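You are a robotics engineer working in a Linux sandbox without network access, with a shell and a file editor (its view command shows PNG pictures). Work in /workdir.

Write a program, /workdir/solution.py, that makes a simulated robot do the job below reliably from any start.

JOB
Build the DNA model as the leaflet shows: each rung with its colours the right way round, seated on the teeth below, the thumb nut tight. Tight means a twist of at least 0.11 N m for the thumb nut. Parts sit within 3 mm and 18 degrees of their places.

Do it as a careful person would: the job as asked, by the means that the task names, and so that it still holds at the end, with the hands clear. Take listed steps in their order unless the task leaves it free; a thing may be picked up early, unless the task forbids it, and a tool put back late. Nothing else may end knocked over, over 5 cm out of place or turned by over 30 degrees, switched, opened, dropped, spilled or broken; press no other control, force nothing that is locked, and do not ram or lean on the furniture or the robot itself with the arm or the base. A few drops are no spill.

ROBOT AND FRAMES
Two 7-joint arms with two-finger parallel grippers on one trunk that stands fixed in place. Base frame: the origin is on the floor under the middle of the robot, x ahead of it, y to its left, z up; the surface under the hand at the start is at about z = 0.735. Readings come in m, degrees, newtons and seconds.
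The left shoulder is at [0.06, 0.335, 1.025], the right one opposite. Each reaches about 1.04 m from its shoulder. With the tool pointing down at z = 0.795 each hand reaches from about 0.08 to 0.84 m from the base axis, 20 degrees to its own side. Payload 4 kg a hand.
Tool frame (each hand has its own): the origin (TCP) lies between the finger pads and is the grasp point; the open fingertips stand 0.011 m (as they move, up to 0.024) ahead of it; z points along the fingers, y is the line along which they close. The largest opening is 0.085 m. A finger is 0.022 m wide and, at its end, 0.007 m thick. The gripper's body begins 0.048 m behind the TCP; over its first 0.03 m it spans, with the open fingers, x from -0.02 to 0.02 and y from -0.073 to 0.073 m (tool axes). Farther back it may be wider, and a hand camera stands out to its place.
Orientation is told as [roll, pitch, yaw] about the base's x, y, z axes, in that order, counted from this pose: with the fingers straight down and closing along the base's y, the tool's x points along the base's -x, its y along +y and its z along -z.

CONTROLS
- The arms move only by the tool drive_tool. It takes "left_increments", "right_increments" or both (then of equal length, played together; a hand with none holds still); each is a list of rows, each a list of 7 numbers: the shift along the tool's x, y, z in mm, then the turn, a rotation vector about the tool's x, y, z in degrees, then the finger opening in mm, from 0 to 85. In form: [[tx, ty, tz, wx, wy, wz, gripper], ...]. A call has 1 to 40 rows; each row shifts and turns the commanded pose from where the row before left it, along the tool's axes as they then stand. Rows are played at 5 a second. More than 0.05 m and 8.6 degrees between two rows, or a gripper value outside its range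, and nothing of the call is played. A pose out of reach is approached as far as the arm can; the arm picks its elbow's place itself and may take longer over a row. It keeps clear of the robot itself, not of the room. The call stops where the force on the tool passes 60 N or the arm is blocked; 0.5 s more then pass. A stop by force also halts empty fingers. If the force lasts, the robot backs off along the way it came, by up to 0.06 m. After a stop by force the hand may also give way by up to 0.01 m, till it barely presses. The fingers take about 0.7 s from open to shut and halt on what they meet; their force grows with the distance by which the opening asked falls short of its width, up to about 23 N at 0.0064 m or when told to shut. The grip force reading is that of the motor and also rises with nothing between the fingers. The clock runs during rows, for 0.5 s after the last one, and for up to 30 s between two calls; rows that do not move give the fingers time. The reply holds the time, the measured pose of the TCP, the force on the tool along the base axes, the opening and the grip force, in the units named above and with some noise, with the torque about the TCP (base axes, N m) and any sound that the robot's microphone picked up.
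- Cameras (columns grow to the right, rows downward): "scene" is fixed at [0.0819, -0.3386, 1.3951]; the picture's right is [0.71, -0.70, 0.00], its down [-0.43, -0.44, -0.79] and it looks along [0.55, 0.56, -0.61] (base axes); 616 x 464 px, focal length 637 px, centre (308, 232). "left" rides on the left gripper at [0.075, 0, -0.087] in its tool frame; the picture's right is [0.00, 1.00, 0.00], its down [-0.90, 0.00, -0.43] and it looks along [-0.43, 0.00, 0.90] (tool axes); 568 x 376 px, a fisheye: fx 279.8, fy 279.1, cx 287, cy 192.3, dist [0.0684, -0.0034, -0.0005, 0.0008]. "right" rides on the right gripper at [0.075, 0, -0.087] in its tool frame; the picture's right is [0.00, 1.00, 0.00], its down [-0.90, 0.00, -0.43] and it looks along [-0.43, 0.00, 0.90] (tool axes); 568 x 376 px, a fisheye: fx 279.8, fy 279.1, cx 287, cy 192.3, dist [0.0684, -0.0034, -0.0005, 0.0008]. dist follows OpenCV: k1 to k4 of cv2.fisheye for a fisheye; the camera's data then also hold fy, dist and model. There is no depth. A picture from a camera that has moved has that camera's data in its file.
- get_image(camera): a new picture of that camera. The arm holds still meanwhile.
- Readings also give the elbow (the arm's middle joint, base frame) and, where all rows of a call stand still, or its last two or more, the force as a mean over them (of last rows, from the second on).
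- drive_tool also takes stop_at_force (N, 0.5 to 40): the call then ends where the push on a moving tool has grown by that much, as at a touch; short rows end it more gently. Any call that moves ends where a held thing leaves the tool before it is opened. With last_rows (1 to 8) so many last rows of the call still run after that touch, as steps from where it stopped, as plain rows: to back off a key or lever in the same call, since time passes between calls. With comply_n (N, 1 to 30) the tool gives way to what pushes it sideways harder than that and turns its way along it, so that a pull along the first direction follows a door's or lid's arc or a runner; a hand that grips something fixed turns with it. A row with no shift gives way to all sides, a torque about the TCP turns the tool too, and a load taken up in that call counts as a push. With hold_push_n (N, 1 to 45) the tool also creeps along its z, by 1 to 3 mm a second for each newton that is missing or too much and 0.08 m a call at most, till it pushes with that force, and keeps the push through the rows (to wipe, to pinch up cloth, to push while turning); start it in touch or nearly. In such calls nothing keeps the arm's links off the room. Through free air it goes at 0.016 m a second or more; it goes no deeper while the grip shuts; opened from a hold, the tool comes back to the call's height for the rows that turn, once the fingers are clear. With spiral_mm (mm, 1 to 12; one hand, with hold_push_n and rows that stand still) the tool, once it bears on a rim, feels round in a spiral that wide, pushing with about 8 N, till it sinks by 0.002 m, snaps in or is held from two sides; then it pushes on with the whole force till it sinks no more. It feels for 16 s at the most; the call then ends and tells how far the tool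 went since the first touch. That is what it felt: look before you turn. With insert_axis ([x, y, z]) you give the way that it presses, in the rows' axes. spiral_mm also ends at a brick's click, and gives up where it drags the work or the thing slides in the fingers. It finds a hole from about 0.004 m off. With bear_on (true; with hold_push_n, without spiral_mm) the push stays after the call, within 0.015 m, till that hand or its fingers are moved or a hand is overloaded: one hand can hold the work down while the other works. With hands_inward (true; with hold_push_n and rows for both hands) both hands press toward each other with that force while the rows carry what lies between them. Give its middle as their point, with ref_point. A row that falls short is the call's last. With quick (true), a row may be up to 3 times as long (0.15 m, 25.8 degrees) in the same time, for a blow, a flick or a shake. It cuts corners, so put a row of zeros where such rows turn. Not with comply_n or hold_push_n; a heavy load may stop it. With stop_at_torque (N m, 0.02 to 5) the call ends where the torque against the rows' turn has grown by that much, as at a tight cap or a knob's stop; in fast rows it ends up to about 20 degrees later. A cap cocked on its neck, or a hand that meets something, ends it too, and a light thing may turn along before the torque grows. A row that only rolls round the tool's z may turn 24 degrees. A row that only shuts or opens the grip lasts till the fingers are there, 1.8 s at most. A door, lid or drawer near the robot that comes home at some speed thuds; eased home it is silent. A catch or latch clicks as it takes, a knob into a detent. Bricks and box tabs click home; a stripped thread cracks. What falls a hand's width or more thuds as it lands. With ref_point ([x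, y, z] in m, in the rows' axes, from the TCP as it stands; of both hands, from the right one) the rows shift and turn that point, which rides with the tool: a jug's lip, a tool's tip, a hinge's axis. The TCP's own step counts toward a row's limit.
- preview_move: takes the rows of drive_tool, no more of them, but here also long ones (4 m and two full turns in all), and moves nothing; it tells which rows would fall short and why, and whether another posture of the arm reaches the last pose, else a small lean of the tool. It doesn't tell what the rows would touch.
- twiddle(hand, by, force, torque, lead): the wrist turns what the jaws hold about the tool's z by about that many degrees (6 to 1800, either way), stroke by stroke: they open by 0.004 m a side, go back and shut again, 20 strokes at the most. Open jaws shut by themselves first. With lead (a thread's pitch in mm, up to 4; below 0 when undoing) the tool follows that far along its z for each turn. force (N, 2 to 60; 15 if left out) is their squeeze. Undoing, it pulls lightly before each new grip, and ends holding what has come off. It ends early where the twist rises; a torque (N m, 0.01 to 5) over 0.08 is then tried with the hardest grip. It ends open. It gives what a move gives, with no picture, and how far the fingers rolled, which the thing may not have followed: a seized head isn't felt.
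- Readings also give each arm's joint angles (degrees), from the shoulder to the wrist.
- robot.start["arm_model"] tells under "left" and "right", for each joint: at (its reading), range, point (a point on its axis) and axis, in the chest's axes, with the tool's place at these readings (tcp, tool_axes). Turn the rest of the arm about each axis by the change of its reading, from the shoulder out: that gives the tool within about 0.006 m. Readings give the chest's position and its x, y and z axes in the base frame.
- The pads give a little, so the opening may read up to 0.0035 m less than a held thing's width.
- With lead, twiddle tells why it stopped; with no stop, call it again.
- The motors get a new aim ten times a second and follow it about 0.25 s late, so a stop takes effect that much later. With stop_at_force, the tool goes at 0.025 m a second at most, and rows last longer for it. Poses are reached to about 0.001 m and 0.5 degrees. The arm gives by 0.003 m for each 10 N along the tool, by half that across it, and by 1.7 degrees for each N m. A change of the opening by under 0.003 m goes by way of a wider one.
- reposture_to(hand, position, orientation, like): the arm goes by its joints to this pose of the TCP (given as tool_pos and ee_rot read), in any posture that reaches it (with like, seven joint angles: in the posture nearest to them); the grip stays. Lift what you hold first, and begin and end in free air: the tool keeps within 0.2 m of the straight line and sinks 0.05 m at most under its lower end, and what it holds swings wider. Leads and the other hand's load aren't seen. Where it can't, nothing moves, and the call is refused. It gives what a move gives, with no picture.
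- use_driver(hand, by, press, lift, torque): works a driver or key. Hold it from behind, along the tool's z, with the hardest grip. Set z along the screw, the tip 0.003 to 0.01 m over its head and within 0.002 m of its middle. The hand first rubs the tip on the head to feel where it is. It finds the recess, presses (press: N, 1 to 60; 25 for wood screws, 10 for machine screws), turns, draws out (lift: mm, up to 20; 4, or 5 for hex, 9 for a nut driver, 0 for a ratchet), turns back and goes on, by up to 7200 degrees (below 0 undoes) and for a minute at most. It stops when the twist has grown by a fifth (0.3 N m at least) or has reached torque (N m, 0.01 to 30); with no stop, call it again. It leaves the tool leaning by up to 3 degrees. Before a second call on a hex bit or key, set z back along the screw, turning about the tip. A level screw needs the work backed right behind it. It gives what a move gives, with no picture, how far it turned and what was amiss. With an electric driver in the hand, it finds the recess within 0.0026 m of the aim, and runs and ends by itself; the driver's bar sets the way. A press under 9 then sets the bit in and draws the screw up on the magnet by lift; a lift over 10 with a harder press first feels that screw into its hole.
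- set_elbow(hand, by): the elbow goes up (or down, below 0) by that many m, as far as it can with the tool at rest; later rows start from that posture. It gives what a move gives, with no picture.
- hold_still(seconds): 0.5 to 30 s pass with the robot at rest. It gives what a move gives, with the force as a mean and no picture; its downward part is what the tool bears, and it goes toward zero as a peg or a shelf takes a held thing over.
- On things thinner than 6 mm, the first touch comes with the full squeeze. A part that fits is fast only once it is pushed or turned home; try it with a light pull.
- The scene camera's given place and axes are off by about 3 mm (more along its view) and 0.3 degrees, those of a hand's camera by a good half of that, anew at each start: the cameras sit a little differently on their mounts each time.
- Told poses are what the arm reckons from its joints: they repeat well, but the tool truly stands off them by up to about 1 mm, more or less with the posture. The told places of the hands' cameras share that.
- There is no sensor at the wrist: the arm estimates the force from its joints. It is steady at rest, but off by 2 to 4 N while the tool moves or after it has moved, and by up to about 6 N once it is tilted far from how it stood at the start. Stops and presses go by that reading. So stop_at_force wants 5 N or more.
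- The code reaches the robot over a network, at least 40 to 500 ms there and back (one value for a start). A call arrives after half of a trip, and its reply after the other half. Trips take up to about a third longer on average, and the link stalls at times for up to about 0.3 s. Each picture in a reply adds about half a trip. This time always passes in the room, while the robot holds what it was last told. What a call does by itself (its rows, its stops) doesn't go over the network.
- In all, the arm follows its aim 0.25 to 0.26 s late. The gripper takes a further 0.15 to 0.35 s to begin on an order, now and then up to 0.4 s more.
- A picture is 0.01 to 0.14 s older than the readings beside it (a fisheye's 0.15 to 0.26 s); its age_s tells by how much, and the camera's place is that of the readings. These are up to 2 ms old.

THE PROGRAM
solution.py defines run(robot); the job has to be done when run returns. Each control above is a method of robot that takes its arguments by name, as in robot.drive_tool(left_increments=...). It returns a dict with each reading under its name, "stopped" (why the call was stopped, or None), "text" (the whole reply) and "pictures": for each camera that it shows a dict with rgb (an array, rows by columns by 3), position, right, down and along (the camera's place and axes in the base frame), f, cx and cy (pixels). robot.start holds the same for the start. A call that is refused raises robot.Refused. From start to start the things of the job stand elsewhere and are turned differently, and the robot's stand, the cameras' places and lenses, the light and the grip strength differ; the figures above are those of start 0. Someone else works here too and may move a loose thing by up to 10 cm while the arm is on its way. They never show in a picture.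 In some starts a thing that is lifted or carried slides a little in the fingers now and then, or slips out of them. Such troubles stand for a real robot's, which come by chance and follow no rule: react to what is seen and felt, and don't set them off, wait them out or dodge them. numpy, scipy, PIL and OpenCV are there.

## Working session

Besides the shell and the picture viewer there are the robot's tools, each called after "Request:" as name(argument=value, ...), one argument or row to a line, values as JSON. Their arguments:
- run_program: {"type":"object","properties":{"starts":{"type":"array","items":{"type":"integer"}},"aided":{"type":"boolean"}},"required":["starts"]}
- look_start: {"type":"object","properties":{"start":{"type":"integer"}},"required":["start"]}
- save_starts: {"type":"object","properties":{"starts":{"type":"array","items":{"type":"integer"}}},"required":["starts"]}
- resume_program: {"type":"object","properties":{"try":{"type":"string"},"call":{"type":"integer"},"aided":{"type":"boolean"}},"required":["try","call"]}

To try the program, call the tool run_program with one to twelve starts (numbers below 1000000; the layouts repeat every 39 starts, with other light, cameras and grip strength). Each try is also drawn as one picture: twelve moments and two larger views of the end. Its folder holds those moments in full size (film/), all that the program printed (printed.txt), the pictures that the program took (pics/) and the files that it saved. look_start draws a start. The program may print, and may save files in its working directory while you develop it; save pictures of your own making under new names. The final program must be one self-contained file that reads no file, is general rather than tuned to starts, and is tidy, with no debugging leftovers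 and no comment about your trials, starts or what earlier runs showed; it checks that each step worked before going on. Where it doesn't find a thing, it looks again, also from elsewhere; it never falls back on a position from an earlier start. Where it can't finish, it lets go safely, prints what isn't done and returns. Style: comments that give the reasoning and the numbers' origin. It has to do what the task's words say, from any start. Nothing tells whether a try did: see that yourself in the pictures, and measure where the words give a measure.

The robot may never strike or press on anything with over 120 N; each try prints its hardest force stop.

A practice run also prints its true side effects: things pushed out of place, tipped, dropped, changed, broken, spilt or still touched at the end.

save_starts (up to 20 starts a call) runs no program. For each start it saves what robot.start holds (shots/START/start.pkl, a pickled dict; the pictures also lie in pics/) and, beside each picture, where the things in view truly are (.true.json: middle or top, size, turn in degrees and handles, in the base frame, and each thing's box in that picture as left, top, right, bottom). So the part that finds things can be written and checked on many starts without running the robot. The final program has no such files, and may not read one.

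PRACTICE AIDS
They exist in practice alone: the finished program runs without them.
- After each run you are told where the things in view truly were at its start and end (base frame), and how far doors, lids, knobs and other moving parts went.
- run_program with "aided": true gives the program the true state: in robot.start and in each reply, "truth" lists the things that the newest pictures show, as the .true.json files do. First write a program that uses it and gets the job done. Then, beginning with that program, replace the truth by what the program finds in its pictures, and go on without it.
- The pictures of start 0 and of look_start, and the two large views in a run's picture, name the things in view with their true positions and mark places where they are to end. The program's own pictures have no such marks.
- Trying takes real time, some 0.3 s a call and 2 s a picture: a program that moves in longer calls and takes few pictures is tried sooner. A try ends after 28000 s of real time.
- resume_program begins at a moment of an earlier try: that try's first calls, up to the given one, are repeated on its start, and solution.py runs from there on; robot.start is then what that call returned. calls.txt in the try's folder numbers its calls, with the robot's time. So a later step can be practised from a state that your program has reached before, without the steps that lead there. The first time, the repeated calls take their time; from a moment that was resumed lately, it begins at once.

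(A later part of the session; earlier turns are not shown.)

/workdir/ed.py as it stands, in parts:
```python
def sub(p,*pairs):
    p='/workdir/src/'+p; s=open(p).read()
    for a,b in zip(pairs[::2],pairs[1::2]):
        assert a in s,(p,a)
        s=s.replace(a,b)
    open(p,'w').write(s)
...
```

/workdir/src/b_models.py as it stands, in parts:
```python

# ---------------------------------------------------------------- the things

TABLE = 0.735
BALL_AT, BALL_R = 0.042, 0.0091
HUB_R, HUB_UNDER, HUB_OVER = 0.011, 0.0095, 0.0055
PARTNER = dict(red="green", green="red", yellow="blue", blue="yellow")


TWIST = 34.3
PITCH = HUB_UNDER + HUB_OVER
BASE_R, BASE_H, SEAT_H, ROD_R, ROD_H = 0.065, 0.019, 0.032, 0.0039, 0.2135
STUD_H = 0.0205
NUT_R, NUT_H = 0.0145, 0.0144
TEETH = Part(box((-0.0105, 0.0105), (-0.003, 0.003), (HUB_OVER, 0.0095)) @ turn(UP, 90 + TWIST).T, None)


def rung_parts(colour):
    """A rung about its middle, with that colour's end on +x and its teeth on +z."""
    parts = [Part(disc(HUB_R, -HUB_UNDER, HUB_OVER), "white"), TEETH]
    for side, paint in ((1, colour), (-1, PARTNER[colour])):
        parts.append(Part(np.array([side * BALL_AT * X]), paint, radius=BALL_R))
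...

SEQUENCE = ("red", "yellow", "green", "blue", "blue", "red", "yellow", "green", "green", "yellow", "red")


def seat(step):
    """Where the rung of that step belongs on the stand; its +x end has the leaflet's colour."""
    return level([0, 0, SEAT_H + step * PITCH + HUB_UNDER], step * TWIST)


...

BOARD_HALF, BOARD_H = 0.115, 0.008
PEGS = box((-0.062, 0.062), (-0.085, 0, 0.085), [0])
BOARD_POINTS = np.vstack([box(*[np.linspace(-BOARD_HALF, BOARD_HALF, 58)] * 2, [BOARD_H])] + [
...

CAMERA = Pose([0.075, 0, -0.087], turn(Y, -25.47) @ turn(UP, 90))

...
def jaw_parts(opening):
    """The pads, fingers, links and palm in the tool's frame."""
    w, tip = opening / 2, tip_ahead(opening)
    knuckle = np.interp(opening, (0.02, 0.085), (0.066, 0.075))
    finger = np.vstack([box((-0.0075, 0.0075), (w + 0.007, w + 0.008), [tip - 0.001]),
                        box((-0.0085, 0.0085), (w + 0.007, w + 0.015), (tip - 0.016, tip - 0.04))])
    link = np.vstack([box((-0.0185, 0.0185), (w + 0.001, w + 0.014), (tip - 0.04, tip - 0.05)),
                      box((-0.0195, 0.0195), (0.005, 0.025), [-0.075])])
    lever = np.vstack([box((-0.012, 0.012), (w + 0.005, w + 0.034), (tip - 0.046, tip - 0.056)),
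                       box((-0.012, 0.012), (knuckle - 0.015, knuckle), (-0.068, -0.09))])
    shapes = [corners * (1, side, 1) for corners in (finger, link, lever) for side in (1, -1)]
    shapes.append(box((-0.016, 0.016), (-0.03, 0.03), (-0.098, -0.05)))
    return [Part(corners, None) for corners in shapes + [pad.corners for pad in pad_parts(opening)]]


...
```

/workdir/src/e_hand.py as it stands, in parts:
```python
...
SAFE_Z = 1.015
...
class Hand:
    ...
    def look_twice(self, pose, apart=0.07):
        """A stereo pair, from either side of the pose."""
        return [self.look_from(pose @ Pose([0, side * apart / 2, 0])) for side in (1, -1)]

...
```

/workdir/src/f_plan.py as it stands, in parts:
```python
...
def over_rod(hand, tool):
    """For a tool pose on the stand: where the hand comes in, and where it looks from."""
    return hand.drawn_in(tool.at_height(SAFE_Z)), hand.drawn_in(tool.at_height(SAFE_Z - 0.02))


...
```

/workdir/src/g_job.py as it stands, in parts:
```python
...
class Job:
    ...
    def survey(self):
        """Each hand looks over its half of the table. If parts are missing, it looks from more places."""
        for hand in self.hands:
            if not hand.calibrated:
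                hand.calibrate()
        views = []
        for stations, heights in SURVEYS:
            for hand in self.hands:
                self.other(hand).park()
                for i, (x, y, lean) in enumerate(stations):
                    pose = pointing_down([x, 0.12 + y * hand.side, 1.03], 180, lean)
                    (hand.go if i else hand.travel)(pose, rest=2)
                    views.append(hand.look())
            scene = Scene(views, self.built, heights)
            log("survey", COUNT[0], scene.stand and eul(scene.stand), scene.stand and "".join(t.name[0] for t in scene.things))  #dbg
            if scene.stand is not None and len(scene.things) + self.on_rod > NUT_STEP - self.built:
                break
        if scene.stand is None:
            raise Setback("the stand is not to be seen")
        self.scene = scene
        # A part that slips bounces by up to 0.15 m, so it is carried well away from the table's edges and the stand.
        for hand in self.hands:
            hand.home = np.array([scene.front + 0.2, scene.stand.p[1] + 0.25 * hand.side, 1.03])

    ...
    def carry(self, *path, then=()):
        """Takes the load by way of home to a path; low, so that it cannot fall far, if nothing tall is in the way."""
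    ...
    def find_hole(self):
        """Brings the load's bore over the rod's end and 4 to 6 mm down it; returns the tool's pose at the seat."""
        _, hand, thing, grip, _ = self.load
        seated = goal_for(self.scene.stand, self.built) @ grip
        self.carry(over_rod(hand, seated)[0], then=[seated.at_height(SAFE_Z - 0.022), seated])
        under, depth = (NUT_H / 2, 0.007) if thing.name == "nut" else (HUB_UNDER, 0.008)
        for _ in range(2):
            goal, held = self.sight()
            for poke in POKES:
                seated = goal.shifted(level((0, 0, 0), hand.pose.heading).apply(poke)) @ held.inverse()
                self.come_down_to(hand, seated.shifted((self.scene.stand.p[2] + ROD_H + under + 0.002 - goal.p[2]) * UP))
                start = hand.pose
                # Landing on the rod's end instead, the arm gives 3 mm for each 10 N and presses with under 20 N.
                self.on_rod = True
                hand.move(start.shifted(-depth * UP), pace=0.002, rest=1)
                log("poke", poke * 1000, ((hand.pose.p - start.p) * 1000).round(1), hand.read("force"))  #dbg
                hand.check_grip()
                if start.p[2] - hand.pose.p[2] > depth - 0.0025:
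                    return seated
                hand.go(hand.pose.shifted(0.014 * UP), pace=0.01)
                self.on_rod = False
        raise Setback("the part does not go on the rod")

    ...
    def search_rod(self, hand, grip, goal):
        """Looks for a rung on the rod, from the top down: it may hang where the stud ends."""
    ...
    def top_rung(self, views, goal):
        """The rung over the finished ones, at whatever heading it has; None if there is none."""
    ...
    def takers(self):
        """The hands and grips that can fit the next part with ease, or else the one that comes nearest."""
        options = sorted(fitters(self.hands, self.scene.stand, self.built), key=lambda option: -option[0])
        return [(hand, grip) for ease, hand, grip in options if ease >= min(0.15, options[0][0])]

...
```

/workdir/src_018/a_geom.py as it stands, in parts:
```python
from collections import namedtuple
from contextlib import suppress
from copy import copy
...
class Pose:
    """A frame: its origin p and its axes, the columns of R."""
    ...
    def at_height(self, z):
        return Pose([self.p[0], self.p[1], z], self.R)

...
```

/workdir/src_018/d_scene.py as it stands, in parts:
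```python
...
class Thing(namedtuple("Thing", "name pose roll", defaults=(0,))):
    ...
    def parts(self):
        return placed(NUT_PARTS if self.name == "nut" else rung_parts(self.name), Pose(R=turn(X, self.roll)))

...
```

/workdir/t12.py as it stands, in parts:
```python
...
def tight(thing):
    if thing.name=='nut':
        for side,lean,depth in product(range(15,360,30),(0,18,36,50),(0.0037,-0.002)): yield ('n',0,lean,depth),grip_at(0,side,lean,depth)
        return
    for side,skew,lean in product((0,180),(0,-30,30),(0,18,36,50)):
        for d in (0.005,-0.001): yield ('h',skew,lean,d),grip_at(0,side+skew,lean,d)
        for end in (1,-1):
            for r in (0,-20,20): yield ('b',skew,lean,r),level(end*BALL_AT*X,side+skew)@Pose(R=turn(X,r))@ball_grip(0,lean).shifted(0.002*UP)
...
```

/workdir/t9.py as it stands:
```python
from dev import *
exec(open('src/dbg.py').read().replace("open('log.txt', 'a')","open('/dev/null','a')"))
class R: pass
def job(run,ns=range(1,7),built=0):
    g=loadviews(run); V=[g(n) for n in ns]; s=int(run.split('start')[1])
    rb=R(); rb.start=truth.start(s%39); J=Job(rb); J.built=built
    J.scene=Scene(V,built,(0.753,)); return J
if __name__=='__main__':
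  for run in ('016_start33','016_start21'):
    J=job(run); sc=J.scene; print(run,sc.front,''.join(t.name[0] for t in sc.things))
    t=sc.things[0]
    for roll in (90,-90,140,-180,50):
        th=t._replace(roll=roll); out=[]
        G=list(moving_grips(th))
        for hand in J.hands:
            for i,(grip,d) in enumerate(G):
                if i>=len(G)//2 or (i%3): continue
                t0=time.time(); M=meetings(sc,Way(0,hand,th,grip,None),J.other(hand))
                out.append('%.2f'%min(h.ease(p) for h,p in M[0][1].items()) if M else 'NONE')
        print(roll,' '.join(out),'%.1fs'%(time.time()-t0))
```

```bash
cd /workdir && sed -n 300,562p src/g_job.py; cat src/dbg.py mk.py mkres.py src/xres.py src/xflip.py; cat st1.py
```

```text
                hand.move(hand.pose.shifted(0.004 * UP))
        hand.go(seated.shifted(-0.0005 * UP), pace=0.002, rest=1)
        log("seated", ((hand.pose.p - seated.p) * 1000).round(1), hand.read("force"))  #dbg
        self.load = None
        hand.set_fingers(0.04)
        entry, hover, above, _ = path_at_rod(hand, seated)
        hand.way_out = [above, hover, entry]
        hand.go(above, hover, pace=0.015)

    def check_seat(self, takers, hand=None):
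        """Looks at the newest rung. If it rides on the teeth or is turned, takes it again and reseats it."""
        for _ in range(4):
            goal = Thing(name_for(self.built), goal_for(self.scene.stand, self.built))
            rung = hand and self.top_rung(hand.look_twice(hand.pose), goal) or self.search_rod(*takers[0], goal)
            off = goal_for(self.scene.stand, self.built).inverse() @ rung.pose
            log("check", COUNT[0], eul(off), true_near(rung.pose.p))  #dbg
            # A rung that rides on the teeth stands 3.6 mm high.
            if off.p[2] < 0.0014 and abs(off.heading) < 9:
                self.built += 1
                self.on_rod = False
                return
            hand = self.reseat(rung, goal)
        raise Setback("the rung does not seat")

    def search_rod(self, hand, grip, goal):
        """Looks for a rung on the rod, from the top down: it may hang where the stud ends."""
        for height in (ROD_TOP - STUD_H + HUB_UNDER, goal.pose.p[2]):
            place = goal._replace(pose=goal.pose.at_height(height))
            self.approach(hand, path_at_rod(hand, place.pose @ grip)[:2], 0.04)
            rung = self.top_rung(hand.look_twice(hand.pose), place)
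            if rung:
                return rung
        self.on_rod = False
        raise Setback("the rung is not on the rod")

    def top_rung(self, views, goal):
        """The rung over the finished ones, at whatever heading it has; None if there is none."""
        below = placed(model_parts(self.built), self.scene.stand, colour=None)
        parts = [part._replace(layer=self.built) for part in goal.parts]
        fits = []
        for angle in (0, *range(15, 360, 15)):
            fits.append(fit(views, parts, goal.pose @ level((0, 0, 0), angle), (0.002, 0.002, 0.003, 0.5, 1, 8), below))
            if fits[0][1] > 0.7:
                break
        pose, found = max(fits, key=lambda pair: pair[1])
        log("top", round(found, 2), len(fits))  #dbg
        if found < 0.5 or pose.p[2] < goal.pose.p[2] - PITCH / 2:
            return None
        for view in views:
            view.hide(placed(parts, pose))
        self.find_rod(views)
        return goal._replace(pose=pose)

    def reseat(self, rung, goal):
        """Lifts the newest rung off the teeth, turns it towards its heading as far as a hand can, and lowers it."""
        swing = wrap(goal.pose.heading - rung.pose.heading)
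        for share in (1, 0.5, 0.25):
            end = level(goal.pose.p, rung.pose.heading + share * swing)
            sweep = [rung.pose] + between(rung.pose, end, 1, 15)
            ease, hand, grip = max(((hand.ease([pose @ grip for pose in sweep]), hand, grip)
                                    for hand in self.hands for grip in RUNG_GRIPS), key=lambda option: option[0])
            if ease > 0:
                break
        path = path_at_rod(hand, rung.pose @ grip)
        self.approach(hand, path, 0.04)
        self.close_on(hand, path)
        height = max(goal.pose.p[2] + 0.009, rung.pose.p[2] + 0.003)
        hand.go(*[pose.at_height(height) @ grip for pose in sweep], pace=0.005)
        self.lower(hand, end @ grip)
        return hand

    def move_stand(self, shift):
        """Carries the stand by the top of its rod, 5 mm above the table."""
        log("move stand", eul(self.scene.stand), shift)  #dbg
        # The pads reach 18 mm down the rod, but stay 2 mm above the teeth of the newest rung.
        depth = min(0.018, ROD_H - SEAT_H - self.built * PITCH - 0.006)
        before, options = self.scene.stand, []
        for hand, side in product(self.hands, range(0, 360, 15)):
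            path = path_at_rod(hand, level(before.apply(ROD_H * UP)) @ grip_at(0, side, LEAN, depth))
            options.append((hand.ease(path + [path[-1].shifted(shift)]), hand, path))
        _, hand, path = max(options, key=lambda option: option[0])
        self.approach(hand, path, 0.047)
        stand = self.find_rod(hand.look_twice(path[1]))
        self.close_on(hand, path_at_rod(hand, path[-1].shifted(stand.p - before.p)))
        start = hand.pose
        hand.move(start.shifted(0.005 * UP), pace=0.004)
        hand.move(start.shifted(shift + 0.005 * UP), pace=0.004, stop_at_force=12)
        self.stand_shift += (hand.pose.p - start.p) * (1, 1, 0)
        hand.way_out = [hand.pose.shifted(0.055 * UP)]
        hand.go(hand.pose.at_height(start.p[2]), pace=0.002, rest=2)
        hand.set_fingers(0.047)

    # ------------------------------------------------------------ the nut

    def start_nut(self):
        """Sets the held nut on the stud, which it slips over by 4.5 mm, and gives it its first quarter turn."""
        hand, nut = self.load.hand, self.load.thing
        # The nut is round, so the hand may come from whichever side leaves joint 7 room to turn.
        self.load = self.load._replace(grip=turning_grip(hand, self.scene.stand))
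        self.find_hole()
        self.load = None
        hand.roll(90)
        hand.set_fingers(opening_for(nut))
        hand.go(hand.pose.shifted(0.03 * UP), pace=0.01)
        hand.roll(-90)

    def hold_base(self, hand):
        """Presses on the base's rim with shut fingers; the light stand would else turn with the nut."""
        entry, out, over, tool = way_to_base(self.scene, hand)
        hand.opening = 0
        hand.travel(entry, out, then=[tool])
        hand.way_out = [over, out, entry]
        hand.go(over, pace=0.01, stop_at_force=12)
        # The arm's give turns 5 mm of travel into about 10 N.
        hand.go(tool.shifted(-0.005 * UP), pace=0.002, rest=2)
        log("hold base", eul(tool), ((hand.pose.p - tool.p) * 1000).round(1), hand.read("force"))  #dbg
        if hand.pose.p[2] < tool.p[2] - 0.003:
            raise Setback("the holding hand missed the stand's base")

    def nut_on_rod(self, hand):
        """Looks at the nut on the stud; returns its pose, and how far it still is from the teeth."""
        goal = goal_for(self.scene.stand, NUT_STEP)
        views = hand.look_twice(path_at_rod(hand, goal @ turning_grip(hand, self.scene.stand))[1])
        pose, found = fit(views, NUT_PARTS, goal.shifted(0.004 * UP), (0.002, 0.002, 0.005, 1, 1, 0))
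        if found < 0.5:
            self.on_rod = False
            raise Setback("the nut is not on the rod")
        for view in views:
            view.hide(placed(NUT_PARTS, pose))
        gap = pose.p[2] - goal_for(self.find_rod(views), NUT_STEP).p[2]
        log("nut", COUNT[0], eul(pose), round(found, 2), "gap", round(gap * 1000, 1), [(t["name"][:5], t["centre"], t["yaw"]) for t in TRUTH[0] or [] if t["centre"][2] > 0.92 or "stand" in t["name"]])  #dbg
        return level(pose.p), gap

    def tighten(self):
        """Runs the nut down while the other hand holds the base, until it is seen down and felt tight."""
        self.survey()
        hand = self.takers()[0][0]
        helper = self.other(hand)
        hand.park()
        self.hold_base(helper)
        grip = turning_grip(hand, self.scene.stand)
        hand.opening = 0.047
        hand.travel(*path_at_rod(hand, goal_for(self.scene.stand, NUT_STEP) @ grip)[:2])
        nut, gap = self.nut_on_rod(hand)
        joint7 = hand.read("joint angles")[6]
        for _ in range(3):
            _, hover, above, tool = path_at_rod(hand, nut @ grip)
            hand.go(hover, above)
            self.come_down_to(hand, tool)
            # The stud is M8, with 1.25 mm a turn. The wrist misjudges a twist by up
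            # to 0.1 N m, so 0.25 is asked for to be sure of the 0.11 that counts as tight.
            hand.reply = hand.call("twiddle", hand=hand.name, by=1800, lead=1.25, torque=0.25)
            NOW[0] = hand.reply["time"]; log("twiddle", hand.reply["stopped"], hand.reply["fingers rolled"], eul(hand.pose), hand.reply[helper.name + "_force"])  #dbg
            resisted = any(words in str(hand.reply["stopped"]) for words in ("torque asked for", "too hard"))
            hand.set_fingers(0.047)
            hand.go(hand.pose.shifted(0.03 * UP), pace=0.01)
            hand.roll(hand.side * (joint7 - hand.read("joint angles")[6]))
            nut, gap = self.nut_on_rod(hand)
            if resisted and gap < 0.002:
                self.tight = True
                return self.withdraw()
        raise Setback("the nut does not run down tight")

    # ------------------------------------------------------------ rounds

    def takers(self):
        """The hands and grips that can fit the next part with ease, or else the one that comes nearest."""
        options = sorted(fitters(self.hands, self.scene.stand, self.built), key=lambda option: -option[0])
        return [(hand, grip) for ease, hand, grip in options if ease >= min(0.15, options[0][0])]

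    def advance(self):
        """One round: fits the next part, or does one thing that has to come before or after that."""
        if self.tight:
            self.survey()
            return self.move_stand(-self.stand_shift + 0.03 * unit(self.stand_shift))
        if self.on_rod:
            return self.tighten() if self.built == NUT_STEP else self.check_seat(self.takers())
        self.survey()
        if stand_ease(self.hands, self.scene.stand, self.built) < 0.08:
            shift = better_place(self.scene, self.hands)
            if shift.any():
                return self.move_stand(shift)
        takers = self.takers()
        things = [thing for thing in self.scene.things if thing.name == name_for(self.built)]
        if not things:
            raise Setback("the next part is not to be seen")
        try:
            direct = self.take(things, takers)
        except OutOfReach:
            # It may have fallen too near the stand, or behind it.
            shift = place_away_from(self.scene, self.hands, things[0])
            if not shift.any() or np.linalg.norm(self.stand_shift + shift) > 0.13:
                raise
            return self.move_stand(shift)
        self.lift()
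        if not direct:
            if self.built < NUT_STEP and abs(self.load.thing.roll) > MOST_ROLL:
                self.hand_over(takers)
            self.set_down(takers)
        elif self.built == NUT_STEP:
            self.start_nut()
        else:
            hand = self.load.hand
            self.lower(hand, self.find_hole())
            self.check_seat(takers, hand)

    def make_safe(self):
        """Sets down what is held, and takes both hands away empty. On the rod, a part is safe as it is."""
        carrier = None
        if self.load and self.load.hand.holding:
            carrier = None if self.on_rod else self.load.hand
        elif self.load and np.linalg.norm((self.load.hand.pose.p - self.scene.stand.p)[:2]) < 0.06:
            # Lost over the stand, it may have fallen onto the rod; the next round looks there.
            self.on_rod = True
        for hand in self.hands:
            if hand.holding and hand is not carrier:
                hand.set_fingers(0.047)
        if carrier:
            with suppress(Setback):
                self.other(carrier).park()
                self.set_down(self.takers())
            if carrier.holding:
                carrier.set_fingers(0.047)
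        self.load = None
        self.withdraw()

    def withdraw(self):
        """The higher hand goes first: it would else be in the way of one that holds the base."""
        for hand in sorted(self.hands, key=lambda hand: -hand.pose.p[2]):
            with suppress(Setback):
                hand.park()

    @property
    def done(self):
        """The stand has to end within 5 cm of where it was."""
        return self.tight and np.linalg.norm(self.stand_shift) < 0.046

    def build(self):
        """Gives each step twelve rounds; returns what stood in the way if it had to give up."""
        rounds, trouble = 0, "the part could not be brought into a good grip"
        while not self.done and rounds < 12:
            built = self.built
            log("=== step", built, "round", rounds, "cpu", round(time.process_time()))  #dbg
            try:
                self.advance()
            except Setback as setback:
                trouble = str(setback)
                log("SETBACK", trouble)  #dbg
                self.make_safe()
            rounds += 1
            if self.built > built:
                rounds, self.tried = 0, []
        return trouble


def run(robot):
    job = Job(robot)
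    trouble = job.build()
    job.withdraw()
    if not job.tight:
        print(f"Not done: {job.built} of {NUT_STEP} rungs are on and the nut is not tight, because {trouble}.")
    elif not job.done:
        print(f"The model is built, but the stand is not back in its place, because {trouble}.")


import pickle, time
np.set_printoptions(precision=4, suppress=True, linewidth=200)
NOW = [0.0]
def log(*a):
    with open('log.txt', 'a') as f: print('%6.1f' % NOW[0], *[round(float(x), 4) if isinstance(x, (float, np.floating)) else x for x in a], file=f)
COUNT = [0]
def keep(view, hand):
    COUNT[0] += 1
    with open('views.pkl', 'ab') as f:
        pickle.dump(dict(n=COUNT[0], t=NOW[0], lens={k: v for k, v in view.lens.items() if k != 'rgb'}, sum=int(np.asarray(view.lens['rgb']).sum()), opening=hand.width, err=hand.mount_error, wood=hand.wood, hand=hand.name, reading=hand.read('tool_pos'), truth=TRUTH[0]), f)
TRUTH = [None]
def eul(P): return np.r_[P.p * 1000, Rotation.from_matrix(P.R).as_euler('xyz', degrees=True)].round(1).tolist()
def true_near(p):
    if not TRUTH[0]: return ''
    t = min(TRUTH[0], key=lambda t: np.linalg.norm(np.array(t['centre']) - p))
    return 'TRUE %s d=%s yaw %s tilt %s' % (t['name'][:9], ((p - t['centre']) * 1000).round(1).tolist(), t.get('yaw'), t.get('tilt'))
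def swivel_log(h):
    t = h.pose; w = t.p - h.links[2] * t.R[:, 2]; a = unit(w - h.shoulder); up = unit(UP - a * a[2]); e = h.read('elbow') - h.shoulder
    s = np.degrees(np.arctan2(-h.side * np.cross(a, up) @ e, up @ e))
    if s < -10 or s > 70: log('swivel', h.name, round(s), h.read('elbow'), h.read('joint angles'))
import glob,sys,re
src=''.join(open(f).read() for f in sorted(glob.glob('/workdir/src/[a-z]_*.py')))
if 'final' in sys.argv:
    src=''.join(l for l in src.splitlines(True) if '#dbg' not in l)
else:
    src+=open('/workdir/src/dbg.py').read()
    for a in sys.argv[1:]: src+='\n'+open(a).read()
open('/workdir/solution.py','w').write(src)
compile(src,'s','exec'); print(len(src.splitlines()),'lines')
import sys,subprocess,truth,numpy as np
s=truth.start(int(sys.argv[1])%39)
def plain(x): return {k:plain(v) for k,v in x.items()} if isinstance(x,dict) else np.asarray(x).tolist()
open('/tmp/arm.py','w').write('ARM=%r\nBUILT=%s\n'%({'arm_model':plain(s['arm_model'])},sys.argv[2]))
subprocess.run(['python','mk.py','/tmp/arm.py',sys.argv[3] if len(sys.argv)>3 else 'src/xres.py'])
def run(robot):
    import pickle
    st = dict(robot.start); st.update(ARM); robot.start = st
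    job = Job(robot); job.built = BUILT
    print(job.build())
def run(robot):
    job = Job(robot)
    for hand in job.hands: hand.calibrate()
    fake = [180, 90, -90]; last = None
    real = job.examine
    for i in range(5):
        try:
            job.survey()
            T = {tuple(t['centre']): t for t in TRUTH[0] or []}
            for m in VIEWS_T[-6:]:
                T.update({tuple(t['centre']): t for t in m or []})
            odd = [np.array(t['centre']) for t in T.values() if 'and' in t['name'] and 'rung' in t['name'] and t['tilt'] > 20]
            rungs = [t for t in job.scene.things if t.name != 'nut']
            things = [t for t in rungs if any(np.linalg.norm(t.pose.p - p) < 0.01 for p in odd)]
            log('ODD', len(odd), len(things), [t['tilt'] for t in T.values() if t['tilt'] > 20])
            job.examine = real
            if not things:
                things = [min(rungs, key=lambda t: t.pose.p[0])]
                f = fake.pop(0) if fake else 180
                job.examine = lambda way: real(way)._replace(roll=f)
            takers = job.takers()
            direct = job.take(things, takers)
            job.lift()
            if abs(job.load.thing.roll) > MOST_ROLL: job.hand_over(takers)
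            job.set_down(takers)
        except Setback as e:
            log('SETBACK', e); job.make_safe()
    job.survey()
    log('END', [t['tilt'] for m in VIEWS_T[-6:] for t in m if t['tilt'] > 20])
    job.withdraw()
VIEWS_T = []
_keep = keep
def keep(view, hand):
    VIEWS_T.append(TRUTH[0]); _keep(view, hand)
import sys,glob,re,pickle,numpy as np
def views(r):
    M=[]
    with open(r+'/views.pkl','rb') as f:
        while True:
            try: M.append(pickle.load(f))
            except EOFError: return M
for r in sorted(sum((glob.glob('runs/%s_*'%a) for a in sys.argv[1:]),[])):
    L=open(r+'/log.txt').read().splitlines(); M=views(r)
    sv=[(float(l.split()[0]),int(l.split()[2])) for l in L if l.split()[1:2]==['survey']]
    def T(n): return {tuple(t['centre']):t for m in M[n-6:n] for t in m['truth'] or [] if 'board' not in t['name'] and ('rung' in t['name'] or 'nut' in t['name'])}
    tc=0
    for l in L:
        if ' closed ' in l and 'SETB' not in l: tc=float(l.split()[0])
        if 'left the tool' in l and 'SETBACK' not in l or 'part slipped' in l:
            t=float(l.split()[0]); m=re.search(r'\[([-\d., ]+)\]',l); p=np.array(eval(m.group(0)))[:3]/1000 if m else np.zeros(3)
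            try: a=T([n for s,n in sv if s<t][-1]); b=T([n for s,n in sv if s>t][0])
            except IndexError: continue
            new=[(c,x['tilt']) for c,x in b.items() if min(np.linalg.norm(np.subtract(c,d)) for d in a)>0.004]
            print(r[5:],t,'after %.0fs'%(t-tc),p.round(3),[(c,tl,round(np.linalg.norm((c-p)[:2])*1000)) for c,tl in new])
```

```bash
cd /workdir; cat t11.py t12.py; cat ed.py
```

```text
from t9 import *
from scipy.spatial import cKDTree
rng=np.random.default_rng(int(sys.argv[1]))
def free(sc,th):
    ob=np.vstack([sc.fixed[sc.fixed[:,2]>th.points[:,2].min()+0.002]]+[t.points for t in sc.things if t is not th]+[sc.stand.apply(model_points(sc.built))])
    return cKDTree(ob[ob[:,2]<0.78][:,:2]).query(th.points[::5,:2])[0].min()>0.002
def ok(J,th):
    try: w,d=J.choose([th],J.takers()); return w.merit
    except Setback: return None
out=[]
for run in sys.argv[2:]:
    J=job('018_start'+run); sc=J.scene; base=list(sc.things); n=0
    if stand_ease(J.hands,sc.stand,0)<0.08: sc.stand=sc.stand.shifted(better_place(sc,J.hands))
    while n<70:
        t=base[rng.integers(len(base))] if rng.random()<0.8 else base[-1]; a=rng.uniform(0,360)
        if n<50: p=t.pose.p+turn(UP,a)@X*rng.uniform(0.04,0.1); h=t.pose.heading if n%2 else rng.uniform(0,360); roll=0 if n%2 or t.name=='nut' else rng.choice([0,90,180]); sc.built=int(rng.integers(11))
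        else: p=sc.stand.p+turn(UP,a)@X*rng.uniform(0.075,0.14); h=rng.uniform(0,360); roll=0 if t.name=='nut' else rng.choice([0,90,180]); sc.built=10
        if t.name=='nut': sc.built=11
        J.built=sc.built
        p[2]=TABLE+0.007
        th=sc.resting(Thing(t.name,level(p,h),roll))
        sc.things=[th]+[o for o in base if o is not t and rng.random()<(10-sc.built)/11]
        if not free(sc,th): continue
        n+=1
        if ok(J,th) is None: out.append((run,n>50,sc.built,eul(sc.stand),[(o.name,o.pose.p,o.pose.R,o.roll) for o in sc.things]))
    print(run,len(out),flush=True)
pickle.dump(out,open('/tmp/none%s.pkl'%sys.argv[1],'wb'))
from t9 import *
import dev
C=pickle.load(open('/tmp/none%s.pkl'%sys.argv[1],'rb')); Js={}
def tight(thing):
    if thing.name=='nut':
        for side,lean,depth in product(range(15,360,30),(0,18,36,50),(0.0037,-0.002)): yield ('n',0,lean,depth),grip_at(0,side,lean,depth)
        return
    for side,skew,lean in product((0,180),(0,-30,30),(0,18,36,50)):
        for d in (0.005,-0.001): yield ('h',skew,lean,d),grip_at(0,side+skew,lean,d)
        for end in (1,-1):
            for r in (0,-20,20): yield ('b',skew,lean,r),level(end*BALL_AT*X,side+skew)@Pose(R=turn(X,r))@ball_grip(0,lean).shifted(0.002*UP)
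for run,near,built,st,things in C:
    if run not in Js: Js[run]=job('018_start'+run)
    J=Js[run]; sc=J.scene; sc.built=J.built=built; sc.stand=level(np.array(st[:3])/1000,st[5]); sc.things=[Thing(n,Pose(p,R),r) for n,p,R,r in things]; th=sc.things[0]; ob=sc.obstacles(but=th)
    res=[]
    for op in (0.04,0.031):
        dev.opening_for=lambda t:op+0.007*(t.name=='nut')
        a=max(way_to(h,th,g,ob).merit for h in J.hands for g,d in moving_grips(th))
        b=sorted([(round(way_to(h,th,g,ob).merit,2),k) for h in J.hands for k,g in tight(th)],reverse=True)[0]
        res+=[round(a,2),b]
    print(run,'near' if near else 'far ',built,th.name[0],eul(th.pose)[:3],th.roll,str(res[1:]).replace('np.float64',''),flush=True)
def sub(p,*pairs):
    p='/workdir/src/'+p; s=open(p).read()
    for a,b in zip(pairs[::2],pairs[1::2]):
        assert a in s,(p,a)
        s=s.replace(a,b)
    open(p,'w').write(s)
def cut(p,start,end,new):
    p='/workdir/src/'+p; s=open(p).read(); i=s.index(start); j=s.index(end,i) if end else len(s)
    open(p,'w').write(s[:i]+new+s[j:])
```

```bash
cd /workdir && cp -r src src_pre_tidy && python - <<'E'
from ed import *
sub('a_geom.py','from collections import namedtuple\n','''"""Builds the DNA model: eleven rungs on the stand's rod, then the thumb nut.

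The hands' cameras do all the seeing: the outline of each thing's shape is
fitted to the edges in two or more pictures, which places it to about 1 mm.

A round begins with a survey of the table. A rung is taken by its hub with the
hand leaning outward, so that the hand can follow it all the way down the rod;
there it is let go on the teeth and checked in new pictures. A part that lies
badly for that grip is first moved to free table, and a rung that lies on its
side or back is righted by passing it to the other hand. Last, one hand holds
the stand's base down while the other runs the nut tight.

Whatever does not go as meant ends the round: the hands are made safe and the
next round looks afresh.
"""

from collections import namedtuple
''')
sub('b_models.py','''# ---------------------------------------------------------------- the things

TABLE = 0.735
BALL_AT, BALL_R = 0.042, 0.0091
HUB_R, HUB_UNDER, HUB_OVER = 0.011, 0.0095, 0.0055
PARTNER = dict(red="green", green="red", yellow="blue", blue="yellow")


TWIST = 34.3
PITCH = HUB_UNDER + HUB_OVER
BASE_R, BASE_H, SEAT_H, ROD_R, ROD_H = 0.065, 0.019, 0.032, 0.0039, 0.2135
STUD_H = 0.0205
NUT_R, NUT_H = 0.0145, 0.0144
TEETH =''','''# ---------------------------------------------------------------- the things
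# The table's height is given. The kit's sizes are measured in pictures of its parts.

TABLE = 0.735
# A rung is a white hub on a bar with a ball at each end. Its heights count from the bar's middle.
BALL_AT, BALL_R = 0.042, 0.0091
HUB_R, HUB_UNDER, HUB_OVER = 0.011, 0.0095, 0.0055
PARTNER = dict(red="green", green="red", yellow="blue", blue="yellow")
# Each hub's teeth turn the next rung by this much: 10.5 rungs to a full turn, as in real DNA.
TWIST = 34.3
PITCH = HUB_UNDER + HUB_OVER
# The stand: a black base with a label, a collar for the first rung, and a rod that ends in a threaded stud.
BASE_R, BASE_H, SEAT_H = 0.065, 0.019, 0.032
ROD_R, ROD_H, STUD_H = 0.0039, 0.2135, 0.0205
NUT_R, NUT_H = 0.0145, 0.0144
# The leaflet's order from the bottom up. It gives the colour of the strand that
# starts at the right as one faces the label; that is the stand's +x, the label its -y.
SEQUENCE = ("red", "yellow", "green", "blue", "blue", "red", "yellow", "green", "green", "yellow", "red")

TEETH =''',
'''
SEQUENCE = ("red", "yellow", "green", "blue", "blue", "red", "yellow", "green", "green", "yellow", "red")


def seat''','''

def seat''',
'''BOARD_HALF, BOARD_H = 0.115, 0.008
''','''# The rungs come on square boards with six pegs each, which the fingers have to miss.
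BOARD_HALF, BOARD_H = 0.115, 0.008
''',
'''CAMERA = Pose(''','''# The camera's given place and axes in the tool's frame; it looks along [-0.43, 0, 0.90].
CAMERA = Pose(''',
'''    """The pads, fingers, links and palm in the tool's frame."""''','''    """The pads, fingers, links and palm in the tool's frame, from the given sizes and pictures of the hand."""''')
sub('g_job.py','''            rung = hand and self.top_rung(hand.look_twice(hand.pose), goal) or self.search_rod(*takers[0], goal)
''','''            rung = self.top_rung(hand.look_twice(hand.pose), goal) if hand else None
            if rung is None:
                rung = self.search_rod(*takers[0], goal)
''',
'''        self.carry(over_rod(hand, seated)[0], then=[seated.at_height(SAFE_Z - 0.022), seated])
''','''        entry, top = over_rod(hand, seated)[0], seated.at_height(SAFE_Z - 0.022)
        self.carry(entry, then=[top, seated])
        hand.way_out = [top, entry]
''',
'''# A part that slips bounces by up to 0.15 m, so''','''# A part that slips bounces, so''')
E
python mk.py; grep -n "leaf" leaf2.py | head; cat t9.py; cat leaf2.py | head -40
```

```text
1866 lines
26:    pickle.dump(out,open('/tmp/leafs.pkl','wb'))
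from dev import *
exec(open('src/dbg.py').read().replace("open('log.txt', 'a')","open('/dev/null','a')"))
class R: pass
def job(run,ns=range(1,7),built=0):
    g=loadviews(run); V=[g(n) for n in ns]; s=int(run.split('start')[1])
    rb=R(); rb.start=truth.start(s%39); J=Job(rb); J.built=built
    J.scene=Scene(V,built,(0.753,)); return J
if __name__=='__main__':
  for run in ('016_start33','016_start21'):
    J=job(run); sc=J.scene; print(run,sc.front,''.join(t.name[0] for t in sc.things))
    t=sc.things[0]
    for roll in (90,-90,140,-180,50):
        th=t._replace(roll=roll); out=[]
        G=list(moving_grips(th))
        for hand in J.hands:
            for i,(grip,d) in enumerate(G):
                if i>=len(G)//2 or (i%3): continue
                t0=time.time(); M=meetings(sc,Way(0,hand,th,grip,None),J.other(hand))
                out.append('%.2f'%min(h.ease(p) for h,p in M[0][1].items()) if M else 'NONE')
        print(roll,' '.join(out),'%.1fs'%(time.time()-t0))
from vis import *
import sys
from scipy.optimize import minimize
def plane(d,x,y,yaw,res=0.001,m=0.0):
    a=np.radians(yaw); f=np.array([np.cos(a),np.sin(a),0]); u=np.array([f[1],-f[0],0]); v=f*0.4845+np.array([0,0,0.875])
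    return warp(d,np.array([x,y,0.868])-u*(0.21+m)+v*(0.15+m),u,-v,0.42+2*m,0.30+2*m,res)
def g(im):
    im=im.astype(np.float32).mean(-1); return cv2.GaussianBlur(im,(0,0),1.0)-cv2.GaussianBlur(im,(0,0),5)
def find(d,ref):
    best=(-1,)
    for x in np.arange(0.78,1.05,0.02):
        for yaw in range(-15,16,3):
            im=plane(d,x,0.2,yaw,0.003,0.24); r=cv2.matchTemplate(g(im),g(ref[1::3,1::3]),cv2.TM_CCOEFF_NORMED); _,mx,_,loc=cv2.minMaxLoc(r)
            if mx>best[0]: best=(mx,x,yaw,loc)
    _,x,yaw,loc=best; im=plane(d,x,0.2,yaw,0.001,0.24); W=np.float32([[1,0,loc[0]*3],[0,1,loc[1]*3],[0,0,1]])
    for s in (3,1.2):
        G=lambda i:(lambda i:cv2.GaussianBlur(i,(0,0),s)-cv2.GaussianBlur(i,(0,0),12))(i.astype(np.float32).mean(-1))
        try: c,W=cv2.findTransformECC(G(ref),G(im),W,cv2.MOTION_HOMOGRAPHY,(3,80,1e-5))
        except cv2.error: c=0
    return c,cv2.warpPerspective(im,W,ref.shape[1::-1],flags=cv2.INTER_CUBIC|cv2.WARP_INVERSE_MAP)
if __name__=='__main__':
    ref=plane(load('shots/4/pics/000_scene.png'),0.902-0.024,0.191,2)
    out={}
    for s in map(int,sys.argv[1:]):
        c,im=find(load(f'shots/{s}/pics/000_scene.png'),ref); out[s]=im; print(s,round(c,2),end='; ')
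    pickle.dump(out,open('/tmp/leafs.pkl','wb'))
    ims=[]
    for s,im in out.items():
        im=np.clip(im/np.percentile(im.reshape(-1,3),75,axis=0)*215,0,255).astype(np.uint8); cv2.putText(im,str(s),(350,25),0,0.8,(255,0,255),2); ims.append(im)
    sheet(ims[:20],4,'v/a.png')
    if len(ims)>20: sheet(ims[20:],4,'v/b.png')
```

Request:
run_program(
  starts=[6,7],
  aided=true,
)

```text
start 6: the program ran to its end; ended at 1754 s after 930 calls; force stops 0; side effects: none; picture: runs/019_start6/film.png
truly, at the start (base frame, m): helix stand middle [0.621, 0.093, 0.842], turned -171.0 degrees; green and red rung middle [0.54, 0.382, 0.761], turned -90.0 degrees; blue and yellow rung middle [0.708, 0.461, 0.746], turned -163.0 degrees; green and red rung middle [0.625, -0.078, 0.761], turned -90.0 degrees; blue and yellow rung middle [0.54, 0.258, 0.761], turned -90.0 degrees; blue and yellow rung middle [0.791, 0.244, 0.745], turned -83.0 degrees; green and red rung middle [0.625, -0.202, 0.761], turned -90.0 degrees; blue and yellow rung middle [0.625, 0.382, 0.761], turned -90.0 degrees; green and red rung middle [0.469, -0.07, 0.745], turned -121.0 degrees; green and red rung middle [0.744, -0.079, 0.752], turned -153.0 degrees; blue and yellow rung middle [0.625, 0.258, 0.761], turned -90.0 degrees; green and red rung middle [0.457, -0.201, 0.745], turned -25.0 degrees; thumb nut middle [0.71, -0.202, 0.758], turned -90.0 degrees; rung board middle [0.625, -0.14, 0.747], turned -90.0 degrees; folded blue t-shirt middle [0.626, -0.467, 0.766], turned -89.0 degrees; folded green t-shirt middle [0.628, -0.463, 0.745], turned -91.0 degrees
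truly, at the end (base frame, m): helix stand middle [0.62, 0.094, 0.842], turned -174.0 degrees; green and red rung middle [0.62, 0.094, 0.807], turned 73.0 degrees; blue and yellow rung middle [0.62, 0.094, 0.836], turned 143.0 degrees; green and red rung middle [0.62, 0.094, 0.881], turned -114.0 degrees; blue and yellow rung middle [0.62, 0.094, 0.822], turned 108.0 degrees; blue and yellow rung middle [0.62, 0.094, 0.911], turned 134.0 degrees; green and red rung middle [0.62, 0.094, 0.896], turned -80.0 degrees; blue and yellow rung middle [0.62, 0.094, 0.792], turned -140.0 degrees; green and red rung middle [0.62, 0.094, 0.851], turned -3.0 degrees; green and red rung middle [0.62, 0.094, 0.926], turned 168.0 degrees; blue and yellow rung middle [0.62, 0.094, 0.866], turned 31.0 degrees; green and red rung middle [0.62, 0.094, 0.777], turned -174.0 degrees; thumb nut middle [0.62, 0.094, 0.943], turned -153.0 degrees; folded blue t-shirt middle [0.626, -0.467, 0.766], turned -89.0 degrees; folded green t-shirt middle [0.628, -0.463, 0.745], turned -91.0 degrees

start 7: the program ran to its end; ended at 1851 s after 954 calls; force stops 0; side effects: none; picture: runs/019_start7/film.png
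truly, at the start (base frame, m): helix stand middle [0.511, 0.156, 0.842], turned -85.0 degrees; green and red rung middle [0.49, 0.432, 0.761], turned -90.0 degrees; blue and yellow rung middle [0.659, 0.499, 0.745], turned 178.0 degrees; green and red rung middle [0.579, -0.029, 0.761], turned -92.0 degrees; blue and yellow rung middle [0.49, 0.308, 0.761], turned -90.0 degrees; blue and yellow rung middle [0.707, 0.291, 0.748], turned 179.0 degrees; green and red rung middle [0.576, -0.153, 0.761], turned -92.0 degrees; blue and yellow rung middle [0.575, 0.432, 0.761], turned -90.0 degrees; green and red rung middle [0.494, -0.027, 0.761], turned -92.0 degrees; green and red rung middle [0.664, -0.032, 0.761], turned -92.0 degrees; blue and yellow rung middle [0.575, 0.308, 0.761], turned -90.0 degrees; green and red rung middle [0.499, -0.198, 0.753], turned -111.0 degrees; thumb nut middle [0.661, -0.156, 0.758], turned -92.0 degrees; rung board middle [0.577, -0.091, 0.747], turned -92.0 degrees; folded blue t-shirt middle [0.575, -0.417, 0.766], turned -89.0 degrees; folded green t-shirt middle [0.578, -0.413, 0.745], turned -91.0 degrees
truly, at the end (base frame, m): helix stand middle [0.511, 0.157, 0.842], turned -88.0 degrees; green and red rung middle [0.51, 0.157, 0.807], turned 163.0 degrees; blue and yellow rung middle [0.51, 0.157, 0.911], turned -138.0 degrees; green and red rung middle [0.51, 0.157, 0.851], turned 86.0 degrees; blue and yellow rung middle [0.51, 0.157, 0.866], turned 121.0 degrees; blue and yellow rung middle [0.51, 0.157, 0.822], turned -163.0 degrees; green and red rung middle [0.51, 0.157, 0.881], turned -24.0 degrees; blue and yellow rung middle [0.51, 0.157, 0.792], turned -52.0 degrees; green and red rung middle [0.51, 0.157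, 0.926], turned -104.0 degrees; green and red rung middle [0.511, 0.157, 0.777], turned -87.0 degrees; blue and yellow rung middle [0.51, 0.157, 0.836], turned -129.0 degrees; green and red rung middle [0.51, 0.157, 0.896], turned 9.0 degrees; thumb nut middle [0.511, 0.157, 0.943], turned -91.0 degrees; folded blue t-shirt middle [0.575, -0.417, 0.766], turned -89.0 degrees; folded green t-shirt middle [0.578, -0.413, 0.745], turned -91.0 degrees; rung board middle [0.575, 0.37, 0.747], turned -90.0 degrees
```

```bash
cd /workdir; ls runs/019_start6 | head -20; cat runs/019_start6/printed.txt | head; for s in 6 7; do echo == $s; grep -E "SETBACK|left the tool|FERRY|meet|short|move stand|no route|twiddle" runs/019_start$s/log.txt | cut -c1-170; grep -c "carry low" runs/019_start$s/log.txt; grep -c "carry high" runs/019_start$s/log.txt; done; python st1.py 019
```

```text
calls.txt
film
film.png
log.txt
pics
printed.txt
solution.py
views.pkl
== 6
 402.6 way left FERRY 0.66 [707.9, 460.4, 744.8, 0.0, -1.9, -163.2] [-42.2, 0.0, 18.7, 180.0, -15.0, 180.0]
 440.3 meet [4.6, -0.0, 20.0, 180.0, -15.0, 180.0] [('left', [391.8, -60.2, 1059.3, -119.1, -7.4, 166.9]), ('right', [438.6, -86.3, 1067.3, 149.1, -13.0, -172.4])]
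 989.7 way left FERRY 0.06 [788.3, 243.8, 745.8, 0.0, 0.1, -83.8] [-23.0, -3.1, 17.7, 170.0, 0.0, 180.0]
1013.1 way left FERRY 0.15 [792.1, 244.7, 744.2, 0.0, 0.1, -83.1] [35.9, -2.2, 19.5, -180.0, 36.0, -160.0]
1164.6 way right FERRY 0.62 [740.8, -79.3, 752.6, 0.2, -9.8, -152.8] [-35.5, 0.0, 17.5, 180.0, 36.0, 0.0]
1250.7 SETBACK the fingers closed on nothing
1357.2 way right FERRY 0.71 [709.8, -201.9, 753.8, 0.1, -0.0, 0.0] [-11.2, -0.0, 22.2, 180.0, 36.0, 180.0]
1598.9 twiddle None 920.0 [621.5, 93.4, 964.5, 180.0, 0.7, 159.4] [-1.0, 0.1, 9.2]
1676.2 twiddle None 900.0 [620.8, 93.1, 963.7, 179.4, 0.2, 179.5] [-0.7, 2.0, 7.8]
1719.9 twiddle the twist at the wrist rose to the torque asked for 296.0 [620.9, 93.4, 961.9, -179.8, 0.1, -78.4] [-2.1, 1.1, 9.4]
16
1
== 7
 640.5 way left FERRY 0.74 [490.7, 306.0, 757.9, -0.0, -1.6, -90.0] [4.6, -0.0, 20.0, 180.0, -15.0, 180.0]
1000.3 way left FERRY 0.06 [656.9, 498.2, 744.5, 0.0, -0.1, 177.2] [-42.2, 0.0, 18.7, 180.0, -15.0, 180.0]
1115.3 stopped left stopped in row 15 (left hand): the held thing left the tool; the commanded pose is now the measured one [383.4, 406.0, 1030.3, -179.8, -0.2, -58.3] [-
1115.3 SETBACK the left arm was stopped: stopped in row 15 (left hand): the held thing left the tool; the commanded pose is now the measured one
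1161.2 way left FERRY 0.78 [442.7, 346.3, 748.1, 0.1, -5.6, -9.0] [-42.2, 0.0, 18.7, 180.0, -15.0, 180.0]
1186.8 meet [23.0, 3.1, 17.7, 170.0, 0.0, 0.0] [('left', [430.1, -16.8, 1063.2, 134.0, -10.5, -9.3]), ('right', [361.8, -14.1, 1066.3, 155.0, 0.0, 160.0])]
1454.9 way right FERRY 0.74 [662.3, -155.8, 754.8, -0.2, -0.6, 0.0] [-3.9, 3.9, 22.5, 180.0, 18.0, 135.0]
1703.0 twiddle None 950.0 [510.3, 156.4, 965.6, 179.9, 0.4, 129.5] [0.1, 2.8, 11.5]
1780.7 twiddle None 890.0 [510.7, 156.7, 960.0, 179.8, -0.6, -170.2] [0.8, 3.1, 10.3]
1823.6 twiddle the twist at the wrist rose to the torque asked for 237.0 [511.6, 156.2, 963.2, 179.9, 0.0, -66.6] [-1.5, 2.8, 11.6]
11
7
019_start7 1115.3 after 8s [0.383 0.406 1.03 ] [((0.441, 0.347, 0.748), 70, 82)]
```

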